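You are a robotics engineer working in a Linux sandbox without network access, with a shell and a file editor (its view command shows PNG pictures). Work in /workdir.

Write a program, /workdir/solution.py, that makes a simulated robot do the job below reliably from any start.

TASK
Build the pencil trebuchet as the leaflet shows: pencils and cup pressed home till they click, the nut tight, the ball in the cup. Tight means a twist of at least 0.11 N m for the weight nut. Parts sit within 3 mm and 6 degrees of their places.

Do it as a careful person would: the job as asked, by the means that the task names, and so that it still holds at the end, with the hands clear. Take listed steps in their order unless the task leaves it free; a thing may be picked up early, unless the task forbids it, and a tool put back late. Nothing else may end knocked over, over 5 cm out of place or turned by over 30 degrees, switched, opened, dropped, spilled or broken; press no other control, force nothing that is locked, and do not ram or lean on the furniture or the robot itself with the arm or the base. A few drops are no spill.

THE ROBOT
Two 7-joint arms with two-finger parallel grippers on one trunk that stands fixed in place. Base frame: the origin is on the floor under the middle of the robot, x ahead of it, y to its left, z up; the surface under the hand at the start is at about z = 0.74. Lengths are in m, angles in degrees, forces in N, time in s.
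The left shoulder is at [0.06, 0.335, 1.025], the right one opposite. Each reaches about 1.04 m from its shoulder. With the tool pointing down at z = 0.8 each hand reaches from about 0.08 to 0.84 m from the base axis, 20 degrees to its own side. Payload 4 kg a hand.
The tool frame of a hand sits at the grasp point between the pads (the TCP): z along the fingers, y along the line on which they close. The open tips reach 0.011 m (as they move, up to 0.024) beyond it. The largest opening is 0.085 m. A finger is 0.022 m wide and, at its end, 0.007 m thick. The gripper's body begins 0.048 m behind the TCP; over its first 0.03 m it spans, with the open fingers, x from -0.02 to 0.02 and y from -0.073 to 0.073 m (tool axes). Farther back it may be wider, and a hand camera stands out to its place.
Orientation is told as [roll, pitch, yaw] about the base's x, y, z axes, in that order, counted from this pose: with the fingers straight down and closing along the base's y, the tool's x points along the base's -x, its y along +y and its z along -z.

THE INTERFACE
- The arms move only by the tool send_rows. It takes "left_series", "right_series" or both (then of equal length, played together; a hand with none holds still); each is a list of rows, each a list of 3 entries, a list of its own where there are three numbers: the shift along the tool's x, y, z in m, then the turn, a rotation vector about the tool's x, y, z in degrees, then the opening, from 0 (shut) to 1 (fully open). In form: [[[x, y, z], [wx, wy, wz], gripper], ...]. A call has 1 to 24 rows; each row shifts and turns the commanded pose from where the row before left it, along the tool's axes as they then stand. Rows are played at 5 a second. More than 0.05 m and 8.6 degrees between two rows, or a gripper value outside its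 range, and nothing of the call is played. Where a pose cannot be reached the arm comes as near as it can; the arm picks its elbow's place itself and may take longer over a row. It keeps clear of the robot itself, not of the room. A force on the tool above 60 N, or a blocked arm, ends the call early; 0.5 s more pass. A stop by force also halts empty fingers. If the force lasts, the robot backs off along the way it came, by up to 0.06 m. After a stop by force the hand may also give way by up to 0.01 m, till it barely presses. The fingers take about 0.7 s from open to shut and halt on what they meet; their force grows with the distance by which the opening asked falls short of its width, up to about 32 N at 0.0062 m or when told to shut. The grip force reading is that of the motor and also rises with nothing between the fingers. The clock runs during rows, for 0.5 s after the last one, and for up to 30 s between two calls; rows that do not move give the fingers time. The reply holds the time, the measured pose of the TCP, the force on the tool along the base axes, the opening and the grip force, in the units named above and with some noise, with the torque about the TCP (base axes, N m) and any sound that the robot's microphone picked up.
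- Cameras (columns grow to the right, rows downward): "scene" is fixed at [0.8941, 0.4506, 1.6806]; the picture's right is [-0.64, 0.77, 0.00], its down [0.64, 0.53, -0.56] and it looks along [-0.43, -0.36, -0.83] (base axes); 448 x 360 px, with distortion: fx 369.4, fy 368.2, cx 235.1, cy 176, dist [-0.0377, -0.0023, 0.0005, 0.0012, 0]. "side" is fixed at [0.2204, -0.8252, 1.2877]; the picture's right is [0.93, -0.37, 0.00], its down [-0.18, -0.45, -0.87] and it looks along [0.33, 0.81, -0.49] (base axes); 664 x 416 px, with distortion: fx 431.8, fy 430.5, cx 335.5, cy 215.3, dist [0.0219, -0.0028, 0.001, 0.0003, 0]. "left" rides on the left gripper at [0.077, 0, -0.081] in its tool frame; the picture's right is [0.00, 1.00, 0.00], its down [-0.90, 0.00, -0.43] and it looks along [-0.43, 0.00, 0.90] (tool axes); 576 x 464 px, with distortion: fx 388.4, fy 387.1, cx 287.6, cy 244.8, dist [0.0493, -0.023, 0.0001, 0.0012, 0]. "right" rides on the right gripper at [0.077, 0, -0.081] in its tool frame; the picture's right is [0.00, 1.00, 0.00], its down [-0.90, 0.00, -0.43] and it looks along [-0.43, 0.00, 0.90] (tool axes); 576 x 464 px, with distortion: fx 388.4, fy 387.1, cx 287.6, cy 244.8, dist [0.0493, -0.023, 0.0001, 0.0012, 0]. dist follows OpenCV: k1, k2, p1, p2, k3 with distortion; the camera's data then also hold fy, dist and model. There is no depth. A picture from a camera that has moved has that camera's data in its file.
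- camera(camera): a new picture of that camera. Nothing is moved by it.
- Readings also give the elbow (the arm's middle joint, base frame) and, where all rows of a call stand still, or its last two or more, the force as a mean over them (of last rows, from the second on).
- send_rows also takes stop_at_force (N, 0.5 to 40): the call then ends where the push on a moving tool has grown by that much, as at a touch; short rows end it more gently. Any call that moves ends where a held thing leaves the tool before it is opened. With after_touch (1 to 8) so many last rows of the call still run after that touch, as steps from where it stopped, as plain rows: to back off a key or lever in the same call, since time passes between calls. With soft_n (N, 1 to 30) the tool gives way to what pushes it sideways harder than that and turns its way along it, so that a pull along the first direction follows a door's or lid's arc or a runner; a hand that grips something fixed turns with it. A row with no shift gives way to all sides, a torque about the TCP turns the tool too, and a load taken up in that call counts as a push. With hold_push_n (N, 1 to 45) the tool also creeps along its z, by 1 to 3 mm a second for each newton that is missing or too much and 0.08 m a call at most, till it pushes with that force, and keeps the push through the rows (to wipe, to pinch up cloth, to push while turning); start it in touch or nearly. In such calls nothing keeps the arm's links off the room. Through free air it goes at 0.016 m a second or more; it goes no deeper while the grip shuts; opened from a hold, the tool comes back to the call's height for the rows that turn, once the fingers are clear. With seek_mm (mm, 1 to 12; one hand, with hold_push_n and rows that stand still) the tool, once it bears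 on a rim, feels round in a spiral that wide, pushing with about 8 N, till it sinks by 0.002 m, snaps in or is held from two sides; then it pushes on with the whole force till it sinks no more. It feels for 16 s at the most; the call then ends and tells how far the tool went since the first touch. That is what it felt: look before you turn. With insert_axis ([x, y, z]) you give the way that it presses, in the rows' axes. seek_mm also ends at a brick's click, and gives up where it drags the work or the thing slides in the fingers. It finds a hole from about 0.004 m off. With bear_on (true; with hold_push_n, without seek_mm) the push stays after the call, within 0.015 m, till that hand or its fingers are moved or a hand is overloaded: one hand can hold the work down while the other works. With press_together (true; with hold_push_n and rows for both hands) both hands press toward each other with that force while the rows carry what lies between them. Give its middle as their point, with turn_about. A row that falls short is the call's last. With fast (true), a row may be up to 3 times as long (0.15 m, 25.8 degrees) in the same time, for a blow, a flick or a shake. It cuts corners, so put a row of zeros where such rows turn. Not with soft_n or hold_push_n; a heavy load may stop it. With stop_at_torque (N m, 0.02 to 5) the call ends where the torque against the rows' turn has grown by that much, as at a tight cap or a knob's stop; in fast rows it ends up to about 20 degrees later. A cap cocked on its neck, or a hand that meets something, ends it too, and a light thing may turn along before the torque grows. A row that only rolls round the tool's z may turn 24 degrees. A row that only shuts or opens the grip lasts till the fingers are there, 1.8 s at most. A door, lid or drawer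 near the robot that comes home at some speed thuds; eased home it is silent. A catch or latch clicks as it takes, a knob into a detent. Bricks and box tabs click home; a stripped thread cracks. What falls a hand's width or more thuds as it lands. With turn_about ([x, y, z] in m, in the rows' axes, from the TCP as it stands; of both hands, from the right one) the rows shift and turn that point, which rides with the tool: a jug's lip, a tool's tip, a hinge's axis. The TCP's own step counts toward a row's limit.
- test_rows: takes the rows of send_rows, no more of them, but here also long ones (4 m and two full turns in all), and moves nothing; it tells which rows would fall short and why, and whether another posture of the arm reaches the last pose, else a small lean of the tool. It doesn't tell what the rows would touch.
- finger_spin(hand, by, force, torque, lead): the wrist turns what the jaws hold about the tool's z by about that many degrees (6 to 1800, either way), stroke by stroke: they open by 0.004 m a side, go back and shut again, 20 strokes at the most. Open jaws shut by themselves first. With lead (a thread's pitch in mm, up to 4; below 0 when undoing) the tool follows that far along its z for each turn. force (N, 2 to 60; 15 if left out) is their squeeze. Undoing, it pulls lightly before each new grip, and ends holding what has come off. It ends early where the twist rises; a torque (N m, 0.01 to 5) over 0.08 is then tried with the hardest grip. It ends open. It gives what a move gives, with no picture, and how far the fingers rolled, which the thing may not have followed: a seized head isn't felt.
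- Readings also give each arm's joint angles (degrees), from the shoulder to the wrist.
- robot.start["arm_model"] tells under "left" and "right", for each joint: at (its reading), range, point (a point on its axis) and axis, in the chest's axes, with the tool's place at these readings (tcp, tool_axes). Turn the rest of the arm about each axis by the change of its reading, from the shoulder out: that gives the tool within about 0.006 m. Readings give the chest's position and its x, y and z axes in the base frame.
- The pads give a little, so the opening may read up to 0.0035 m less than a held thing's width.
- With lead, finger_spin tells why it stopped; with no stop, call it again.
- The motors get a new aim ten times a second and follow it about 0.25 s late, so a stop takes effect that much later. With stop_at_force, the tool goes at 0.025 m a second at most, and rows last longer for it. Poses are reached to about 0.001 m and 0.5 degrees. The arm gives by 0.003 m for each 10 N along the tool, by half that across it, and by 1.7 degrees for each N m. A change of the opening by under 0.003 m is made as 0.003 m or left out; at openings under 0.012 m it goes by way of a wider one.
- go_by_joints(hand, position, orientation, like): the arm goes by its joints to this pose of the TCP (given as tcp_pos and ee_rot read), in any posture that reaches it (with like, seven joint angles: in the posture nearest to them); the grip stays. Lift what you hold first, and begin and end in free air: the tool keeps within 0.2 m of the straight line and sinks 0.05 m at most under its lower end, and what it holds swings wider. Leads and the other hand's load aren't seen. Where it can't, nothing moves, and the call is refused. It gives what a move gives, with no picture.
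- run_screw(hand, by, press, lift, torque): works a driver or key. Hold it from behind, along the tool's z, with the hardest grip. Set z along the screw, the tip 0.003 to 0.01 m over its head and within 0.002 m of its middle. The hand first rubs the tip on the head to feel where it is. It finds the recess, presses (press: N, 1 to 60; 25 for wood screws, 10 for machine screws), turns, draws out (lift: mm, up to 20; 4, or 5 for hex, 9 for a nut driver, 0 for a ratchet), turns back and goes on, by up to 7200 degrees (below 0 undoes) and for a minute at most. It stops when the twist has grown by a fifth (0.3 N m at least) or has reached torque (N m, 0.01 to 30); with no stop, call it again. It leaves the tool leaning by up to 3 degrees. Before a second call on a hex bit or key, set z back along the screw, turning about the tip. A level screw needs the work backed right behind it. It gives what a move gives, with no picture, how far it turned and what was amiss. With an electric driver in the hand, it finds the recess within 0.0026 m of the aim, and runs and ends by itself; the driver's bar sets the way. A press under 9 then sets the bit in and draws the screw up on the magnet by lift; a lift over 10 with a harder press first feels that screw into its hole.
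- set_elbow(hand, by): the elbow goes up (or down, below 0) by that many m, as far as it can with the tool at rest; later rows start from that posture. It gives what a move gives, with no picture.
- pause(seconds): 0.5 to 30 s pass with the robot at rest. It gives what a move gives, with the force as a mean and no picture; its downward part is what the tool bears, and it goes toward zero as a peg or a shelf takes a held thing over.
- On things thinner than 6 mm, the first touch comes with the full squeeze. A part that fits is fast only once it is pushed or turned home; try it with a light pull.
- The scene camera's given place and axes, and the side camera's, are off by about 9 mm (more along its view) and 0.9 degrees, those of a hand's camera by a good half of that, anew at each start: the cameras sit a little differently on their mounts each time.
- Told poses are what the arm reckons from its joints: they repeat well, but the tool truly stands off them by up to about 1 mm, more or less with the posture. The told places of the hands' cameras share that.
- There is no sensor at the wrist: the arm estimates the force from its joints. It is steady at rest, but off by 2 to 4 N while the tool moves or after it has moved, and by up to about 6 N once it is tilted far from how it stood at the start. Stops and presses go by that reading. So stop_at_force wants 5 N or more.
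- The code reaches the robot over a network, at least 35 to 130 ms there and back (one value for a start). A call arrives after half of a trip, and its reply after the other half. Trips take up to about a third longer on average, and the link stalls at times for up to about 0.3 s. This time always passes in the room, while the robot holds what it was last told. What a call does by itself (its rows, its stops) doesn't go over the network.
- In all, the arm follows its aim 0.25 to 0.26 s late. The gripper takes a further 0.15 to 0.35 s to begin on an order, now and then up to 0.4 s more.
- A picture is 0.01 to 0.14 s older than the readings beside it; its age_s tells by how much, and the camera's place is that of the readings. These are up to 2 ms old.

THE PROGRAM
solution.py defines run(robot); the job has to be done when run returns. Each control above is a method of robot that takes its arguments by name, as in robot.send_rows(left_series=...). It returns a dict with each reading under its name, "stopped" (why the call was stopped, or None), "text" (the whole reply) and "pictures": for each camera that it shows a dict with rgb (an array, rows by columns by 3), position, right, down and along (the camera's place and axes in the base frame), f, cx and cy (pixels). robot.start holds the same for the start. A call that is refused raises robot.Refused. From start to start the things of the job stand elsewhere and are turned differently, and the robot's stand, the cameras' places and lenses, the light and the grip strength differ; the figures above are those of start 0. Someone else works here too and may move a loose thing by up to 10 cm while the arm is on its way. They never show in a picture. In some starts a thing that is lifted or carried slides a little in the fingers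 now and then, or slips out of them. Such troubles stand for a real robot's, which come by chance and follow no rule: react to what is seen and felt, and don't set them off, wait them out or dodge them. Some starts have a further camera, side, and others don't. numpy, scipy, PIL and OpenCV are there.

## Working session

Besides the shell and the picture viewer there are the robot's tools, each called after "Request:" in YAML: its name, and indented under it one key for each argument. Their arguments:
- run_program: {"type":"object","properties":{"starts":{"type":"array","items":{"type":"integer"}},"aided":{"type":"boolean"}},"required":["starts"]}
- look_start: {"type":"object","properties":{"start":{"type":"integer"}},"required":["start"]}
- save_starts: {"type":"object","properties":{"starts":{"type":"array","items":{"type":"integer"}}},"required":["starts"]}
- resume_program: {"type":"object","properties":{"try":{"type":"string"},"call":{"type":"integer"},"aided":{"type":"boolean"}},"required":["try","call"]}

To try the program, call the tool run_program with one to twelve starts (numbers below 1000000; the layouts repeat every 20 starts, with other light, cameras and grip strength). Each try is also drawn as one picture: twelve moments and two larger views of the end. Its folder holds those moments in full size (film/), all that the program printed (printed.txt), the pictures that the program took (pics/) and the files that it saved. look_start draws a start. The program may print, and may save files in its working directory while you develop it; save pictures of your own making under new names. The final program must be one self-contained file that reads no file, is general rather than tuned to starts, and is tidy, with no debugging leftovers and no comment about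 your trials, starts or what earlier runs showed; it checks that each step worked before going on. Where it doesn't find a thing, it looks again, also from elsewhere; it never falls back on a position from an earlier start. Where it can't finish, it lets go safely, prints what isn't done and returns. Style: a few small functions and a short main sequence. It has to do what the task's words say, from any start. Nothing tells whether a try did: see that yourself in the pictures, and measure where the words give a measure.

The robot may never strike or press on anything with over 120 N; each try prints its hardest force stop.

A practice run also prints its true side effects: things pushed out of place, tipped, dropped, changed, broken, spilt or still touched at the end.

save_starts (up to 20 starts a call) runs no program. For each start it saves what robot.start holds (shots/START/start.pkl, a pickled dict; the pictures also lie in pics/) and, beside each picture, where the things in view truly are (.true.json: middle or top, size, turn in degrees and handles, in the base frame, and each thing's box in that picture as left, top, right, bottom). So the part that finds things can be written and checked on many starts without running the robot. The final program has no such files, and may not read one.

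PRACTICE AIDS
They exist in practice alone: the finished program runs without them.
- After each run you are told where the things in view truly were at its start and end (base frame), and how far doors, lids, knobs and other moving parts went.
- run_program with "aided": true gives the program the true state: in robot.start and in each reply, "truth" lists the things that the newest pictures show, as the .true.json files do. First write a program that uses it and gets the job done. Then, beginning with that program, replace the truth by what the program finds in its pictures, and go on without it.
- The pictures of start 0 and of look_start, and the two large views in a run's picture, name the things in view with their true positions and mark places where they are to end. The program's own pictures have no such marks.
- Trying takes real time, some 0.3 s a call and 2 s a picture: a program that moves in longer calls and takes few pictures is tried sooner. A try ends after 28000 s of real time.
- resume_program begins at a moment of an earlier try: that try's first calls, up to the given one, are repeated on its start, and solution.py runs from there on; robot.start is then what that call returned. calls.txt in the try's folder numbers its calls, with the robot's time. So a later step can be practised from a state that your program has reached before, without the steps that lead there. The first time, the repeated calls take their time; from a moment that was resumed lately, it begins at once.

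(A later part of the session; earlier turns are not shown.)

```bash
cd /workdir; ls; ls src dev; wc -l src/*; cat src/a_geom.py
```

```text
dev
pics
runs
shots
solution.py
src
start0
dev:
cal0.pkl
common.py
core1.py
fix.pkl
lib0.py
mont.py
off.py
survey0.py
t_cal.py
t_d2.py
t_d3.py
t_det.py
t_dim.py
t_fing.py
t_fix.py
t_ik.py
t_kin.py
t_m.py
vis1.py

src:
a_geom.py
b_parts.py
c_vision.py
d_find.py
e_hand.py
  164 src/a_geom.py
   72 src/b_parts.py
  167 src/c_vision.py
  116 src/d_find.py
  178 src/e_hand.py
  697 total
"""Builds the pencil trebuchet with two arms and their hand cameras.

Every part is a small solid model. Its pose comes from fitting the model's edges to pictures, and the
same models make the height map on which grasps and paths are planned. Lengths are in mm, angles in degrees.
"""
from functools import lru_cache

import cv2
import numpy as np
from scipy.optimize import least_squares
from scipy.spatial.transform import Rotation

X, Y, Z = np.eye(3)
SAME = np.eye(4)
TABLE = 740.0


class Trouble(Exception):
    """A step did not go as planned."""


# ---------------------------------------------------------------- poses

def unit(v):
    return v / (np.linalg.norm(v, axis=-1, keepdims=True) + 1e-12)


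def shift(p):
    T = np.tile(SAME, np.shape(p)[:-1] + (1, 1))
    T[..., :3, 3] = p
    return T


def at(x=0.0, y=0.0, z=0.0):
    return shift([x, y, z])


def turn(axis, angle=1.0):
    v = np.multiply.outer(np.asarray(angle, float), axis)
    T = shift(0 * v)
    T[..., :3, :3] = Rotation.from_rotvec(v.reshape(-1, 3), degrees=True).as_matrix().reshape(v.shape + (3,))
    return T


def nudge(v):
    T = shift(v[:3])
    T[:3, :3] = cv2.Rodrigues(np.radians(v[3:6]))[0]
    return T


def inv(T):
    return np.linalg.inv(T)


def apply(T, points):
    return points @ np.swapaxes(T[..., :3, :3], -1, -2) + (T[..., None, :3, 3] if T.ndim > 2 else T[:3, 3])


def rotvec(T):
    return Rotation.from_matrix(T[..., :3, :3]).as_rotvec(degrees=True)


def angle(a, b):
    return np.degrees(np.arccos(np.clip(np.sum(a * b, -1), -1, 1)))


def apart(A, B):
    return np.linalg.norm(A[..., :3, 3] - B[..., :3, 3], axis=-1)


def combine(*families):
    """Every product of one pose from each family."""
    poses = SAME[None]
    for family in families:
        poses = (poses[:, None] @ np.reshape(family, (-1, 4, 4))).reshape(-1, 4, 4)
    return poses


# ---------------------------------------------------------------- solid models

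class Solid:
    """A convex body: an anticlockwise outline, scaled at a row of heights."""

    def __init__(self, outline, profile, T=SAME):
        outline = np.array(outline, float)
        V = np.array([apply(T, np.c_[outline * k, np.full(len(outline), z)]) for k, z in profile])
        W = np.roll(V, -1, 1)
        side = unit(np.cross(W[:-1] - V[:-1], V[1:] - V[:-1]))
        cap = np.broadcast_to(T[:3, 2], side[:1].shape)
        N = np.concatenate([-cap, side, cap])
        planes = np.dstack([N, -np.sum(N * np.concatenate([V[:1], V]), 2)])
        self.planes = np.vstack([planes[0, :1], *planes[1:-1], planes[-1, :1]])
        self.corners = V.reshape(-1, 3)
        a, b = np.vstack([*V, *V[:-1]]), np.vstack([*W, *V[1:]])
        n1, n2 = np.vstack([*N[:-1], *np.roll(side, 1, 1)]), np.vstack([*N[1:], *side])
        count = np.ceil(np.linalg.norm(b - a, axis=1) ** 0.75 / 1.6).astype(int)
        i = np.repeat(np.arange(len(a)), count)
        t = np.concatenate([(np.arange(c) + 0.5) / c for c in count])[:, None]
        self.edges = np.stack([a[i] + t * (b - a)[i], unit(b - a)[i], n1[i], n2[i]], 1)

    def depth(self, points):
        return points @ self.planes[:, :3].T + self.planes[:, 3]


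def circle(n=24):
    a = np.arange(n) * 2 * np.pi / n
    return np.c_[np.cos(a), np.sin(a)]


def lathe(*profile, T=SAME):
    return Solid(circle() * 1.006, profile, T)


def rod(r, z0, z1, T=SAME):
    return lathe((r, z0), (r, z1), T=T)


def prism(outline, z0, z1, T=SAME):
    return Solid(outline, [(1, z0), (1, z1)], T)


def box(x0, x1, y0, y1, z0, z1, T=SAME):
    return prism([(x0, y0), (x1, y0), (x1, y1), (x0, y1)], z0, z1, T)


def rim(r, T):
    """The edge of a hole in a face that looks along z."""
    c = np.c_[circle(), np.zeros(24)]
    up = np.tile(T[:3, 2], (24, 1))
    return np.stack([apply(T, c * r), np.cross(up, c @ T[:3, :3].T), up, 0 * up], 1)


class Shape:
    """Solids and hole rims. Each edge sample holds its place, its direction and the normals of its two faces."""

    def __init__(self, solids, rims=()):
        self.solids = solids
        bare = []
        for solid in solids:
            edges = solid.edges
            for other in solids:
                if other is not solid:
                    edges = edges[other.depth(edges[:, 0]).max(1) > 0.01]
            bare.append(edges)
        self.edges = np.concatenate(bare + list(rims))
        self.points = self.edges[:, 0]
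        self.middle = (self.points.min(0) + self.points.max(0)) / 2
        self.radius = np.linalg.norm(self.points - self.middle, axis=1).max()

    def hides(self, points, eye, grow=-0.15):
        hidden = np.zeros(len(points), bool)
        for solid in self.solids:
            a, b = solid.depth(points) - grow, solid.depth(eye) - grow
            t = a / (a - b + 1e-12)
            hidden |= ~((a > 0) & (b > 0)).any(1) & (np.where(a > 0, t, 0).max(1) < np.where(b > 0, t, 1).min(1))
        return hidden

    def contour(self, eye):
        """The edge samples that show from the eye."""
        P, _, n1, n2 = self.edges.transpose(1, 0, 2)
        f1, f2 = np.sum(n1 * (eye - P), 1) > 0, np.sum(n2 * (eye - P), 1) > 0
        edges = self.edges[(f1 != f2) | (f1 & (np.sum(n1 * n2, 1) < 0.88))]
        sunk = ~edges[:, 3].any(1)
        return edges[~self.hides(edges[:, 0] + 3 * unit(eye - edges[:, 0]) * sunk[:, None], eye)]
```

```bash
cd /workdir; cat src/b_parts.py; cat src/c_vision.py
```

```text
# ---------------------------------------------------------------- the things of the job

HOLES = np.array([[24.0 * i, 42 * j, 0] for i in (-1, 1) for j in (-1, 1)])
SOCKET, STUD, PEG = at(70), at(70), at(-149)
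ACROSS = turn(X, 90)
RACK = [at(115, y) for y in (-78, -26, 26, 78)]
PEAK = [(4, 25.4), (19.6, 25.4), (11, 38.5), (7.5, 38.5), (4, 31.6)]

FLIP, HALF, ROUND = turn(X, [0, 180]), turn(Z, [0, 180]), turn(Z, np.arange(0, 360, 15))

SHAPES = {
    'base': Shape([box(-125, 125, -70, 70, -20.3, 0)], [rim(4.2, shift(h - Z)) for h in HOLES] + [rim(14.6, SOCKET)]),
    'left tray': Shape([box(-150, 150, -110, 110, -9, 0), box(100, 130, -100, 100, 0, 26)]
                       + [rod(3.4, 0, 11.4, at(-65) @ slot) for slot in RACK]
                       + [box(-84.5, 6, y - 4, y + 4, 0, 8.4) for y in (5, 55)]),
    'right tray': Shape([box(-150, 150, -110, 110, -9, 0), box(55, 65, 43, 75, 0, 11), box(-65, -55, 43, 75, 0, 15),
                         rod(10.5, 0, 4, at(-95, -5)), rod(17.3, 0, 4.3, at(110, -70))]),
    'leaflet': Shape([box(0, 297, -210, 210, -2, 0, at(z=5) @ turn(Y, -60))]),
    'pencil': Shape([lathe((3.5, 0), (3.6, 173.5), (2.4, 175))]),
    'grip': Shape([rod(7.9, -17, 17)], [rim(4.5, side @ at(z=17)) for side in FLIP]),
    'brace': Shape([box(-55, 55, -10, 10, -5.5, 5.5)], [rim(4.4, side @ at(x, 0, 4.4)) for side in FLIP for x in (-42, 42)]),
    'block': Shape([box(-35, 35, -9, 9, 0, 25.4)] + [prism(PEAK, -9, 9, side @ ACROSS) for side in HALF],
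                   [rim(5.7, at(x) @ FLIP[1]) for x in (-24, 24)]),
    'prop': Shape([lathe((13.8, 0), (13.8, 10), (7.6, 14.2)), rod(5.6, 14.2, 157), lathe((6.1, 157), (8.8, 163), (8.8, 171))]),
    'arm': Shape([box(-20, 89.6, -8.8, 8.8, -5.6, 5.6), box(-158, -20, -5.8, 5.8, -2.6, 2.6), rod(3.3, -55, 55, ACROSS),
                  rod(6.9, 26.9, 31.1, ACROSS), rod(6.9, -31.1, -26.9, ACROSS),
                  rod(16.9, 5.6, 9.1, STUD), rod(2.9, 9.1, 54.4, STUD), rod(2.9, 2.6, 7.8, PEG)]),
    'weight': Shape([rod(16.7, -4.5, 4.5)], [rim(3.6, side @ at(z=3.4)) for side in FLIP]),
    'nut': Shape([rod(6.8, 0, 5), rod(12.9, 5, 13.7)], [rim(3.4, at(z=13.2)), rim(3.4, FLIP[1])]),
    'cup': Shape([rod(7, 0, 6.8), rod(14.9, 6.8, 20.1)], [rim(13.4, at(z=20.1))]),
    'ball': Shape([lathe(*[(11 * np.cos(a), 11 * np.sin(a)) for a in np.radians(np.arange(-80, 81, 20))])]),
}

# Ranges of hue and of saturation (%), once the picture is balanced on the base's wood.
COLOURS = {'pencil': (70, 165, 25, 100), 'grip': (18, 35, 58, 100), 'brace': (38, 56, 14, 36), 'block': (200, 235, 35, 100),
           'prop': (-10, 20, 35, 100), 'arm': (33, 43, 26, 45), 'weight': (-60, 300, 0, 18), 'nut': (43, 58, 38, 100),
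           'cup': (43, 58, 42, 100), 'ball': (34, 45, 39, 60)}


def lying(axis, tilts, step, span=360):
    return combine(turn(Z, np.arange(0, span, step)), turn(axis, tilts))


# The ways in which a loose part may rest.
RESTS = {'pencil': lying(X, [90], 4), 'prop': np.r_[[SAME], lying(X, [88], 4)], 'arm': lying(X, [0], 4),
         'grip': np.r_[[SAME], lying(X, [60, 90], 15)], 'brace': lying(X, [0, 90], 6, 180),
         'block': lying(X, [-90, -45, 0, 45, 90], 8, 180), 'weight': np.r_[[SAME], lying(X, [25], 45)],
         'nut': np.r_[FLIP, lying(X, [25, 90], 30)], 'cup': np.r_[FLIP, lying(X, [25, 90], 30)], 'ball': SAME[None]}


COUNTS = {'pencil': 4, 'prop': 1, 'arm': 1, 'brace': 2, 'grip': 4, 'block': 2, 'nut': 1, 'cup': 1, 'weight': 3, 'ball': 1}

# The turns that leave a part the same.
SYMMETRY = {'pencil': ROUND, 'grip': combine(ROUND, FLIP), 'brace': combine(HALF, FLIP), 'block': HALF, 'prop': ROUND,
            'arm': SAME[None], 'weight': combine(ROUND, FLIP), 'nut': ROUND, 'cup': ROUND, 'ball': ROUND}

# Where the pads may meet a part (they close along y), its width there, and how far the tips may reach past that point.
HOLDS = {'pencil': [(at(z=158), 7.2, [16])], 'grip': [(at(z=6), 15.8, [10, 6])], 'brace': [(SAME, 20, [6, 3])],
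         'block': [(at(z=14), 18, [9, 4, 0]), (at(z=13) @ turn(Z, 90), 70, [9, 5, 2])], 'prop': [(at(z=165), 17.6, [14])],
         'arm': [(at(x) @ side, 17.6, [6, 3]) for x in (22, 36) for side in HALF], 'weight': [(SAME, 33.4, [2.5, 0.5, -1])],
         'nut': [(at(z=9.5), 26, [5, 2.5, 0.5])], 'cup': [(at(z=13.5), 29.8, [6, 2])], 'ball': [(SAME, 22, [4])]}


class Thing:
    def __init__(self, kind, pose, shape=None):
        self.kind, self.pose, self.shape = kind, pose, shape or SHAPES[kind]

    @property
    def middle(self):
        return apply(self.pose, self.shape.middle)


# ---------------------------------------------------------------- seeing

class View:
    """One picture of a hand camera, with its lens distortion taken out."""

    def __init__(self, picture, hand):
        self.f, self.centre = np.array([picture['f'], picture['fy']]), np.array([picture['cx'], picture['cy']])
        K = np.array([[self.f[0], 0, self.centre[0]], [0, self.f[1], self.centre[1]], [0, 0, 1]])
        self.size = np.array(picture['rgb'].shape[1::-1])
        maps = cv2.initUndistortRectifyMap(K, np.array(picture['dist'], float), None, K, tuple(self.size), cv2.CV_32F)
        self.rgb = cv2.remap(np.array(picture['rgb'], np.uint8), *maps, cv2.INTER_CUBIC, borderMode=cv2.BORDER_REPLICATE)
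        self.hand, self.tool = hand, hand.pose
        self.fingers, self.covers = Thing('hand', hand.pose, fingers(hand.width)), []

    @property
    def pose(self):
        return self.tool @ self.hand.mount

    def pixels(self, seen):
        return seen[..., :2] / np.maximum(seen[..., 2:], 1.0) * self.f + self.centre

    def project(self, points):
        return self.pixels(apply(inv(self.pose), points))

    def on_level(self, uv, z):
        T = self.pose
        rays = np.c_[(uv - self.centre) / self.f, np.ones(len(uv))] @ T[:3, :3].T
        return T[:3, 3] + rays * ((z - T[2, 3]) / rays[:, 2])[:, None]

    def shows(self, points):
        """Which of these points lie in the picture, with no finger or other cover before them."""
        uv = self.project(points)
        shown = ((uv > 9) & (uv < self.size - 10)).all(1)
        for cover in [self.fingers] + self.covers:
            M = inv(cover.pose)
            shown[shown] = ~cover.shape.hides(apply(M, points[shown]), (M @ self.pose)[:3, 3], 0.6)
        return shown

    def outline(self, shape, T):
        """The edge points that a shape would show, their pixels and their normals in the picture."""
        edges = shape.contour((inv(T) @ self.pose)[:3, 3])
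        edges = edges[self.shows(apply(T, edges[:, 0]))]
        uv = self.project(apply(T, edges[:, 0]))
        along = unit(self.project(apply(T, edges[:, 0] + 0.1 * edges[:, 1])) - uv)
        return edges[:, 0], uv, along[:, ::-1] * [1, -1]

    def match(self, shape, T, reach):
        """Looks across the outline for the picture's edges: points, found pixels, normals and weights."""
        points, uv, normals = self.outline(shape, T)
        if not len(points):
            return points, uv, normals, np.zeros(0)
        steps = np.arange(-reach - 2, reach + 2.1, 0.5)
        along = normals[:, None, ::-1] * [1, -1]
        line, image = uv[:, None] + steps[:, None] * normals[:, None], self.rgb.astype(np.float32)
        colour = sum(cv2.remap(image, (line + k * along).astype(np.float32), None, cv2.INTER_CUBIC) for k in (-1, 0, 1))
        colour = cv2.GaussianBlur(colour / 3, (7, 1), 1.3)
        slope = np.linalg.norm(colour[:, 2:] - colour[:, :-2], axis=2)
        before, here, after, steps = slope[:, :-2], slope[:, 1:-1], slope[:, 2:], steps[2:-2]
        peak = (here >= before) & (here > after)
        best = np.arange(len(uv)), np.argmax(peak * np.sqrt(here) * np.exp(-0.5 * (steps / reach) ** 2), 1)
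        a, b, c = before[best], here[best], after[best]
        offset = steps[best[1]] + 0.25 * np.clip((a - c) / (a - 2 * b + c - 1e-6), -1, 1)
        return points, uv + offset[:, None] * normals, normals, np.clip((b - 2) / 8, 0, 1) * peak[best]

    def coloured(self, kind):
        hue, saturation, value = cv2.split(cv2.cvtColor((self.rgb * self.hand.balance).astype(np.float32), cv2.COLOR_RGB2HSV))
        h0, h1, s0, s1 = COLOURS[kind]
        return ((hue - h0) % 360 <= h1 - h0) & (saturation >= s0 / 100) & (saturation <= s1 / 100) & (value > 30)

    def colour_share(self, kind, T):
        """Which share of a part's inside has its colour in the picture."""
        points = apply(T, np.vstack([s.corners * k + s.corners.mean(0) * (1 - k)
                                     for s in SHAPES[kind].solids[:2] for k in (0.4, 0.75)]))
        u, v = self.project(points[self.shows(points)]).round().astype(int).T
        return self.coloured(kind)[v, u].sum() / (len(u) + 1)

    def grain(self, blur):
        """The picture's edges as complex numbers of twice their direction, so that their sign drops out."""
        image = cv2.GaussianBlur(self.rgb.astype(np.float32), (0, 0), 0.6 + 0.3 * blur)
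        g = cv2.Sobel(image, -1, 1, 0, scale=1 / 8) + 1j * cv2.Sobel(image, -1, 0, 1, scale=1 / 8)
        g = (g * g).sum(2)
        g = np.pad(g / (np.abs(g) + 25), 1)
        return cv2.GaussianBlur(g.real, (0, 0), 0.7 * blur) + 1j * cv2.GaussianBlur(g.imag, (0, 0), 0.7 * blur)

    def scan(self, grain, shape, T, offsets, count=60):
        """How well the outline meets the picture's edges when the shape is shifted by each offset."""
        edges = shape.contour((inv(T) @ self.pose)[:3, 3])
        edges = edges[np.linspace(0, len(edges) - 1, count).astype(int)]
        M = inv(self.pose)
        seen = apply(M @ T, edges[:, 0])
        along = unit(self.pixels(apply(M @ T, edges[:, 0] + edges[:, 1])) - self.pixels(seen)) @ [1, -1j]
        uv = self.pixels(seen.astype(np.float32) + (offsets @ M[:3, :3].T).astype(np.float32)[:, None])
        u, v = np.clip(uv + 1.5, 0, self.size + 1).astype(int).transpose(2, 0, 1)
        return -(grain[v, u] @ along ** 2).real / count


def grid(half_x, half_y, step):
    x, y = np.meshgrid(np.arange(-half_x, half_x + 0.1, step), np.arange(-half_y, half_y + 0.1, step))
    return np.c_[x.ravel(), y.ravel(), np.zeros(x.size)]


def fit(model, spread, reaches=(6, 4, 3, 2, 2)):
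    """Finds the values x, within about their spread, for which model(x), a list of (view, shape, pose),
    lies on the pictures' edges. Also tells which share of the outlines then meets an edge."""
    spread = np.array(spread, float)
    x, eye = np.zeros(len(spread)), np.eye(len(spread))
    for reach in reaches:
        matches = [view.match(shape, T, reach) for view, shape, T in model(x * spread)]
        weights = np.concatenate([m[3] for m in matches])

        def misfit(values):
            return np.concatenate([np.sum((view.project(apply(T, points)) - uv) * normals, 1)
                                   for (view, _, T), (points, uv, normals, _) in zip(model(values * spread), matches)])

        r = misfit(x)
        J = np.stack([(misfit(x + 1e-4 * e) - r) / 1e-4 for e in eye], 1)
        step = 0 * x
        for _ in range(6):
            w = 0.25 * weights / (1 + ((r + J @ step) / (0.3 * reach)) ** 2)
            step = -np.linalg.solve(J.T * w @ J + eye, J.T * w @ r + x)
        x += step
    return x * spread, np.sum(weights * np.exp(-(r + J @ step) ** 2)) / (len(r) + 5)


def refine(views, shape, T, spread, reaches=(6, 4, 3, 2, 2)):
    """A better pose for a shape, with its spread given along and about the base axes, and the fit's merit."""
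    def moved(x):
        return shift(T[:3, 3]) @ nudge(x) @ shift(-T[:3, 3]) @ T

    x, merit = fit(lambda x: [(view, shape, moved(x)) for view in views], spread, reaches)
    return moved(x), merit


def locate(view, things, spread, search=6, axes=SAME):
    """The small move that puts these things onto the picture, and its merit. The spread holds along the given axes."""
    pivot = shift(np.mean([thing.middle for thing in things], 0) - axes[:3, 3]) @ axes
    offsets = grid(search, search, max(0.5, search / 16)) @ axes[:3, :3].T
    grain = view.grain(1)
    scores = sum(view.scan(grain, thing.shape, thing.pose, offsets) for thing in things) / len(things)
    start = shift(offsets[np.argmax(scores - 0.05 * (np.linalg.norm(offsets, axis=1) / search) ** 2)]) @ pivot

    def move(x):
        return start @ nudge(x) @ inv(pivot)

    x, merit = fit(lambda x: [(view, thing.shape, move(x) @ thing.pose) for thing in things], spread, (4, 3, 2, 2))
    return move(x), merit


def dark_spots(view):
    grey = cv2.GaussianBlur(view.rgb.astype(np.float32).sum(2), (0, 0), 0.8)
    around = cv2.morphologyEx(grey, cv2.MORPH_CLOSE, np.ones((31, 31), np.uint8))
    _, _, stats, centres = cv2.connectedComponentsWithStats((grey < 0.6 * around).astype(np.uint8))
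    w, h, area = stats[:, 2:].T
    return centres[(area > 12) & (area < 700) & (area > 0.55 * w * h) & (w < 2 * h) & (h < 2 * w)]


def tip(width):
    """How far the finger tips reach beyond the TCP."""
    return np.sqrt(57.15 ** 2 - (width / 2 - 5.5) ** 2) - 32.55


def fingers(width):
    w, t = width / 2, tip(width)
    parts = [(-11, 11, w, w + 7.5, t - 38, t), (-11, 11, w + 7, w + 14, t - 60, t - 5), (-17, 17, w + 2, 75, -70, t - 38)]
    return Shape([box(*part, side) for part in parts for side in turn(Z, [0, 180])])
```

```bash
cd /workdir; cat src/d_find.py; cat src/e_hand.py
```

```text
def find_base(view):
    """The base's pose from its four dark holes, or None."""
    spots = view.on_level(dark_spots(view), TABLE + 22)
    gaps = np.linalg.norm(spots[:, None] - spots, axis=2)
    best = (0.3, None)
    for a, b in zip(*np.nonzero(abs(gaps - 48) < 4)):
        T = shift(spots[a]) @ turn(Z, np.degrees(np.arctan2(*(spots[b] - spots[a])[1::-1]))) @ shift(-HOLES[0])
        if np.linalg.norm(apply(T, HOLES)[:, None] - spots, axis=2).min(1).max() < 7:
            T, merit = refine([view], SHAPES['base'], T, [4, 4, 8, 0.7, 0.7, 3], (4, 3, 2))
            socket = refine([view], Shape([], [rim(14.6, SOCKET)]), T, [1, 1, 1, 0.1, 0.1, 0.1], (3, 2))[1]
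            best = max(best, (min(merit, socket), T), key=lambda found: found[0])
    return best[1]


def calibrate(hand, views, base):
    """Sets the hand's camera mount from views of the base's holes, and returns the base's pose."""
    sightings = []
    for view in views:
        spots = dark_spots(view)
        gaps = np.linalg.norm(apply(base, HOLES)[:, None] - view.on_level(spots, base[2, 3]), axis=2)
        if len(spots):
            sightings += [(view, HOLES[i] - Z, spots[gap.argmin()]) for i, gap in enumerate(gaps) if gap.min() < 22]
    if len(sightings) < 14:
        raise Trouble("the base's holes were not seen well enough")
    mount, level = hand.mount, flat(base)

    def misfit(x):
        hand.mount, T = mount @ nudge(x[:6]), level @ nudge(np.r_[x[6:9], 0, 0, x[9]])
        return np.concatenate([view.project(apply(T, hole)) - uv for view, hole, uv in sightings] + [x[:6] / [20, 20, 20, 1.5, 1.5, 1.5]])

    x = least_squares(misfit, np.zeros(10), loss='soft_l1', f_scale=0.5).x
    wood = apply(base, grid(100, 60, 10))
    pixels = [view.rgb[v, u] for view in views for u, v in view.project(wood[view.shows(wood)]).astype(int)]
    hand.balance = np.array([210, 200, 165]) / np.median(pixels, 0)
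    hand.rms = np.sqrt(np.mean(misfit(x)[:-6] ** 2)); hand.cal = x
    return level @ nudge(np.r_[x[6:9], 0, 0, x[9]])


def flat(T):
    """The pose, set level."""
    return shift(T[:3, 3]) @ turn(Z, np.degrees(np.arctan2(T[1, 0], T[0, 0])))


def find_fixture(views, shape, guess, half_x, half_y):
    """Searches round a guess for a tray or the leaflet."""
    middle = apply(guess, shape.middle * [1, 1, 0])
    views = sorted(views, key=lambda view: np.linalg.norm(view.project(middle) - view.centre))[:4]
    offsets, poses = grid(half_x, half_y, 5), guess @ turn(Z, np.arange(-30, 31, 2))
    scores = 0
    for view in views:
        grain = view.grain(3)
        scores = scores + np.array([view.scan(grain, shape, T, offsets) for T in poses])
    i, j = np.unravel_index(scores.argmax(), scores.shape)
    return refine(views, shape, shift(offsets[j]) @ poses[i], [4, 4, 1, 0.1, 0.1, 2], (8, 5, 3, 2))


class Heights:
    """The top of whatever stands on the table, on a 1 mm grid, widened by several margins."""
    CORNER, SIZE = np.array([100, -720]), (900, 1500)

    def __init__(self, things, wall):
        top = np.full(self.SIZE, TABLE, np.float32)
        top[:, int(wall - self.CORNER[1]):] = 2000
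        for thing in things:
            for solid in thing.shape.solids:
                corners = apply(thing.pose, solid.corners)[:, :2] - self.CORNER
                (i0, j0), (i1, j1) = np.clip([corners.min(0), corners.max(0) + 2], 0, self.SIZE).astype(int)
                x, y = np.ogrid[i0:i1, j0:j1]
                a, b, c, d = (solid.planes @ inv(thing.pose)).T[:, :, None, None]
                z = -(a * (x + self.CORNER[0]) + b * (y + self.CORNER[1]) + d - 0.4) / np.where(abs(c) < 1e-6, 1e-6, c)
                high, low = np.where(c > -1e-6, z, 9e3).min(0), np.where(c > -1e-6, 0, z).max(0)
                top[i0:i1, j0:j1] = np.maximum(top[i0:i1, j0:j1], np.where(low <= high, high - 0.4, 0))
        self.maps = {0: top}

    def under(self, points, margin=0):
        if margin not in self.maps:
            diamond = cv2.dilate(self.maps[0], cv2.getStructuringElement(cv2.MORPH_CROSS, (3, 3)), iterations=margin // 2)
            self.maps[margin] = cv2.dilate(diamond, None, iterations=margin - margin // 2)
        i, j = (np.clip(points[..., k] - self.CORNER[k] + 0.5, 0, self.SIZE[k] - 1).astype(int) for k in (0, 1))
        return self.maps[margin][i, j]

    def gap(self, points, margin):
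        """The least height of the points over the map."""
        return (points[..., 2] - self.under(points, margin)).min(-1)


def clues(view, kind):
    """Pixels at which a part of this kind may be."""
    if kind in ('weight', 'brace'):
        return dark_spots(view)
    mask = cv2.morphologyEx(view.coloured(kind).astype(np.uint8), cv2.MORPH_OPEN, np.ones((3, 3), np.uint8))
    _, _, stats, centres = cv2.connectedComponentsWithStats(mask)
    area = stats[1:, 4] * ((view.pose[2, 3] - TABLE) / view.f[0]) ** 2
    return centres[1:][(area > 100) & (area < 5000)]


def recognise(views, grains, kind, spot, heights):
    """The best pose for a part that rests near the spot, and its merit."""
    shape = SHAPES[kind]
    offsets = grid(6 + shape.radius / 2.5, 6 + shape.radius / 2.5, 1.5 + shape.radius / 80)
    found = []
    for rest in RESTS[kind]:
        T = rest @ shift(-shape.middle)
        T = at(*spot[:2], heights.under(spot) - apply(T, shape.points)[:, 2].min()) @ T
        scores = sum(view.scan(grain, shape, T, offsets) for view, grain in zip(views, grains))
        found.append((scores.max() + 0.04 * len(views) * (rest[2, 2] > 0.99), shift(offsets[scores.argmax()]) @ T))
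    found.sort(key=lambda f: -f[0])
    fits = [refine(views, shape, T, [3, 3, 4, 7, 7, 5], (4, 3, 2, 2)) for _, T in found[:3]]
    T, merit = max(fits, key=lambda f: f[1])
    if kind in ('nut', 'cup'):
        middle = apply(T, shape.middle)
        pierced = any((np.linalg.norm(view.on_level(dark_spots(view), middle[2] + 6) - middle, axis=1) < 9).any() for view in views)
        merit *= 1.15 if pierced == (kind == 'nut') else 0.7
    return T, merit * min(1, 1.8 * max(view.colour_share(kind, T) for view in views))


# ---------------------------------------------------------------- moving

DOWN = np.diag([-1.0, 1.0, -1.0, 1.0])
LENS = turn(Y, -25.4) @ turn(Z, 90)
ROOM = 4.0


def fill(x, y0, y1, z0, z1, step):
    """Points through a box and through its mirror image in y."""
    axes = [np.linspace(a, b, int(np.ceil((b - a) / step)) + 1) for a, b in (x, (y0, y1), (z0, z1))]
    points = np.stack(np.meshgrid(*axes), -1).reshape(-1, 3)
    return np.vstack([points, points * [1, -1, 1]])


@lru_cache(None)
def envelope(width, room):
    """Points of the fingers, as they close on a width from some room on each side, and points of the hand behind them."""
    w, t = width / 2, tip(width)
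    tips = [fill((-11, 11), w, w + room + 7.5, t, t, 3), fill((-11, 11), w, w + room + 13, t - 36, t - 6, 6)]
    body = [fill((-15, 15), w + 10, w + room + 26, t - 40, t - 40, 10), fill((-20, 20), 5, 62 + w / 4, -72, -48, 12),
            fill((-52, 38), 6, 18, -122, -82, 14), fill((-28, 28), 30, 30, -150, -98, 14), fill((68, 103), 5, 15, -118, -84, 12),
            fill((38, 80), 7, 48, -175, -140, 15), fill((-45, 45), 15, 45, -350, -170, 30)]
    return np.vstack(tips), np.vstack(body)


def between(A, B, step, other_way=False):
    """Poses from A to B in steps that a row allows; the tool swings the short way and rolls either way."""
    swing = A[:3, :3].T @ unit(np.cross(A[:3, 2], B[:3, 2])) * angle(A[:3, 2], B[:3, 2])
    roll = rotvec(inv(A @ turn(swing)) @ B)[2]
    roll -= np.copysign(360, roll) * other_way
    count = int(max(apart(A, B) / step, np.hypot(np.linalg.norm(swing), roll) / 8) + 0.999) or 1
    k = np.arange(1, count + 1) / count
    return shift(np.outer(k, B[:3, 3] - A[:3, 3])) @ A @ turn(swing, k) @ turn(Z, roll * k)


class Hand:
    def __init__(self, robot, name):
        self.robot, self.name, self.side = robot, name, 1 if name == 'left' else -1
        self.model = {key: np.array(value) for key, value in robot.start['arm_model'][name].items()}
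        self.model['point'] = 1000 * (self.model['point'] + robot.start['chest position'])
        self.mount, self.balance, self.wall = at(77, 0, -81) @ LENS, np.ones(3), 550.0
        self.read(robot.start)
        self.first = self.aim = self.pose
        self.opening, self.part, self.held = 85.0, None, None

    def read(self, reply):
        roll, pitch, yaw = reply[self.name + '_ee_rot']
        self.pose = shift(np.multiply(reply[self.name + '_tcp_pos'], 1000)) @ turn(Z, yaw) @ turn(Y, pitch) @ turn(X, roll) @ DOWN
        self.width, self.force = 1000 * reply[self.name + '_grip_width'], np.array(reply[self.name + '_ft_force'])
        self.joints = np.array(reply[self.name + '_joint angles'])
        if getattr(self, 'part', None):
            self.part.pose = self.pose @ self.held
        return reply

    def posture(self, T):
        """With the elbow at its top: the wrist's distance from the shoulder, its bend and its roll."""
        z = T[..., :3, 2]
        span = T[..., :3, 3] - 310 * z - self.model['point'][1]
        length, u = np.linalg.norm(span, axis=-1, keepdims=True), unit(span)
        a = np.minimum((421 ** 2 - 314 ** 2 + length ** 2) / (2 * length), 421)
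        forearm = unit(span - a * u - np.sqrt(421 ** 2 - a * a) * unit(Z - u[..., 2:] * u))
        roll = np.arctan2(np.sum(forearm * T[..., :3, 1], -1), np.sum(forearm * T[..., :3, 0], -1))
        return length[..., 0], angle(forearm, z), np.degrees(roll)

    def strain(self, T):
        """0 for a pose that is easy to hold, 1 at the edge of what the arm may do."""
        length, bend, roll = self.posture(T)
        wrist_y = T[..., 1, 3] - 310 * T[..., 1, 2]
        return np.max([(length - 660) / 60, (360 - length) / 60, (bend - 90) / 20, (30 - bend) / 18, (abs(roll) - 130) / 30,
                       (wrist_y - self.wall + 130) / 50, (T[..., 1, 3] - self.wall + 150) / 45, 0 * length], 0)

    def linkage(self, joints):
        M, points, axes = SAME, [], []
        for point, axis, by in zip(self.model['point'], self.model['axis'], joints - self.model['at']):
            points.append(apply(M, point))
            axes.append(M[:3, :3] @ axis)
            step = nudge(np.r_[0, 0, 0, axis * by])
            step[:3, 3] = point - step[:3, :3] @ point
            M = M @ step
        return M @ self.first, np.array(points), np.array(axes)

    def can_follow(self, poses):
        """Plays the poses on the arm's model, with the least joint motion, and watches the joints' ends and the wall."""
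        joints, (low, high) = self.joints, self.model['range'].T
        for goal in poses:
            for _ in range(2):
                T, points, axes = self.linkage(joints)
                J = np.vstack([np.cross(axes, T[:3, 3] - points).T / 1000, axes.T])
                error = np.r_[(goal[:3, 3] - T[:3, 3]) / 1000, cv2.Rodrigues(goal[:3, :3] @ T[:3, :3].T)[0].ravel()]
                joints = joints + np.degrees(J.T @ np.linalg.solve(J @ J.T + 1e-5 * np.eye(6), error))
            spare = np.minimum(joints - low, high - joints)
            if (spare < np.minimum(np.minimum(self.joints - low, high - self.joints) - 1, [4, 4, 4, 6, 4, 4, 4])).any() \
                    or apart(T, goal) > 8 or points[2:, 1].max() > self.wall - 60:
                return False
        return True

    def send(self, poses, **how):
        """Plays poses as rows. Returns whether a touch that was asked for ended them."""
        for first in range(0, len(poses), 24):
            rows = []
            for T in poses[first:first + 24]:
                step, self.aim = inv(self.aim) @ T, T
                rows.append([(step[:3, 3] / 1000).tolist(), rotvec(step).tolist(), min(self.opening / 85, 1.0)])
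            reply = self.read(self.robot.send_rows(**{self.name + '_series': rows}, **how))
            self.said, stopped = reply['text'], reply['stopped'] or ''
            if stopped or 'out of reach' in self.said:
                self.aim = self.pose
                if 'left the tool' in stopped:
                    raise Trouble('a part slipped out of the fingers')
                if not how or not stopped:
                    raise Trouble(f"the {self.name} arm {stopped or 'fell short'}")
                return True
        return False

    def move(self, T, step=30, **how):
        return self.send(between(self.aim, T, step), **how)

    def settle(self, T, within=0.3):
        """Goes to a pose and takes out what the arm is off by."""
        self.move(T @ inv(self.pose) @ self.aim if apart(self.pose, T) < 8 else T)
        for _ in range(4):
            off = T @ inv(self.pose)
            point = self.pose @ self.held if self.part else self.pose
            if np.linalg.norm((off @ point - point)[:2, 3]) < within:
                break
            self.move(off @ self.aim)

    def set_opening(self, opening):
        self.opening = opening
        self.send([self.aim])

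    def look(self):
        self.read(self.robot.pause(seconds=0.5))
        return View(self.robot.camera(camera=self.name)['pictures'][self.name], self)

    def gap(self, poses, heights):
        """How far the hand and its load stay over everything, with a wide berth."""
        width = round(self.width if self.part else max(self.width, self.opening))
        points = list(envelope(width, 0)) + ([apply(self.held, self.part.shape.points[::3])] if self.part else [])
        return heights.gap(apply(poses, np.vstack(points)), 12)

    def route(self, stops, other_way, heights):
        """A path through the stops that rises once, as far as needed, and comes down once."""
        level = np.r_[[self.aim], between(self.aim, stops[-1], 12, other_way)]
        k = np.linspace(0, 1, len(level))
        level = shift(np.outer(np.sin(np.pi * k), stops[0])) @ level
        need = np.maximum(0, 12 - self.gap(level, heights))
        need = np.maximum(need, np.maximum(np.r_[need[1:], 0], np.r_[0, need[:-1]]))
        lift = np.minimum(np.maximum.accumulate(need), np.maximum.accumulate(need[::-1])[::-1])
        lifted = shift(np.outer(lift, Z)) @ level
        path = [self.aim]
        for i, T in enumerate(lifted):
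            ends = i in (0, len(lifted) - 1)
            if ends or len(between(path[-1], lifted[i + 1], 35)) > 1 or abs(lift[i + 1] + lift[i - 1] - 2 * lift[i]) > 8:
                path += list(between(path[-1], T, 25 if i == 0 else 35)) + [T] * (ends and lift[i] > 0)
        return np.array(path[1:] + list(between(path[-1], stops[-1], 20)))

    def travel(self, T, heights):
        """Goes to a pose over and round whatever is in the way."""
        short = abs(self.posture(T)[2] - self.posture(self.aim)[2]) < 180
        bends = [0 * X] + [size * way for size in (70, 160) for way in (-X, Y, -Y, X)]
        for attempt in range(2):
            for other_way in (not short, short):
                paths = [self.route([bend, T], other_way, heights) for bend in (bends if apart(self.aim, T) > 70 else bends[:1])]
                for path in sorted(paths, key=lambda p: apart(p[1:], p[:-1]).sum() + p[:, 2, 3].max()):
                    if path[:, 2, 3].max() < 1250 and path[:, 0, 3].min() > 150 and self.can_follow(path):
                        return self.send(path)
            self.read(self.robot.set_elbow(hand=self.name, by=0.1))
        raise Trouble(f'the {self.name} arm has no way to where it should go')

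    def viewpoints(self, target, distance):
        """Tool poses from which the camera faces the target, and what each costs."""
        poses = combine(shift(target), ROUND, turn(Y, np.arange(-20, 31, 10)), turn(X, [-15, 0, 15]),
                        DOWN @ LENS @ at(z=-distance) @ inv(self.mount))
        strain = self.strain(poses)
        return poses, 3 * strain + 20 * (strain > 1)
```

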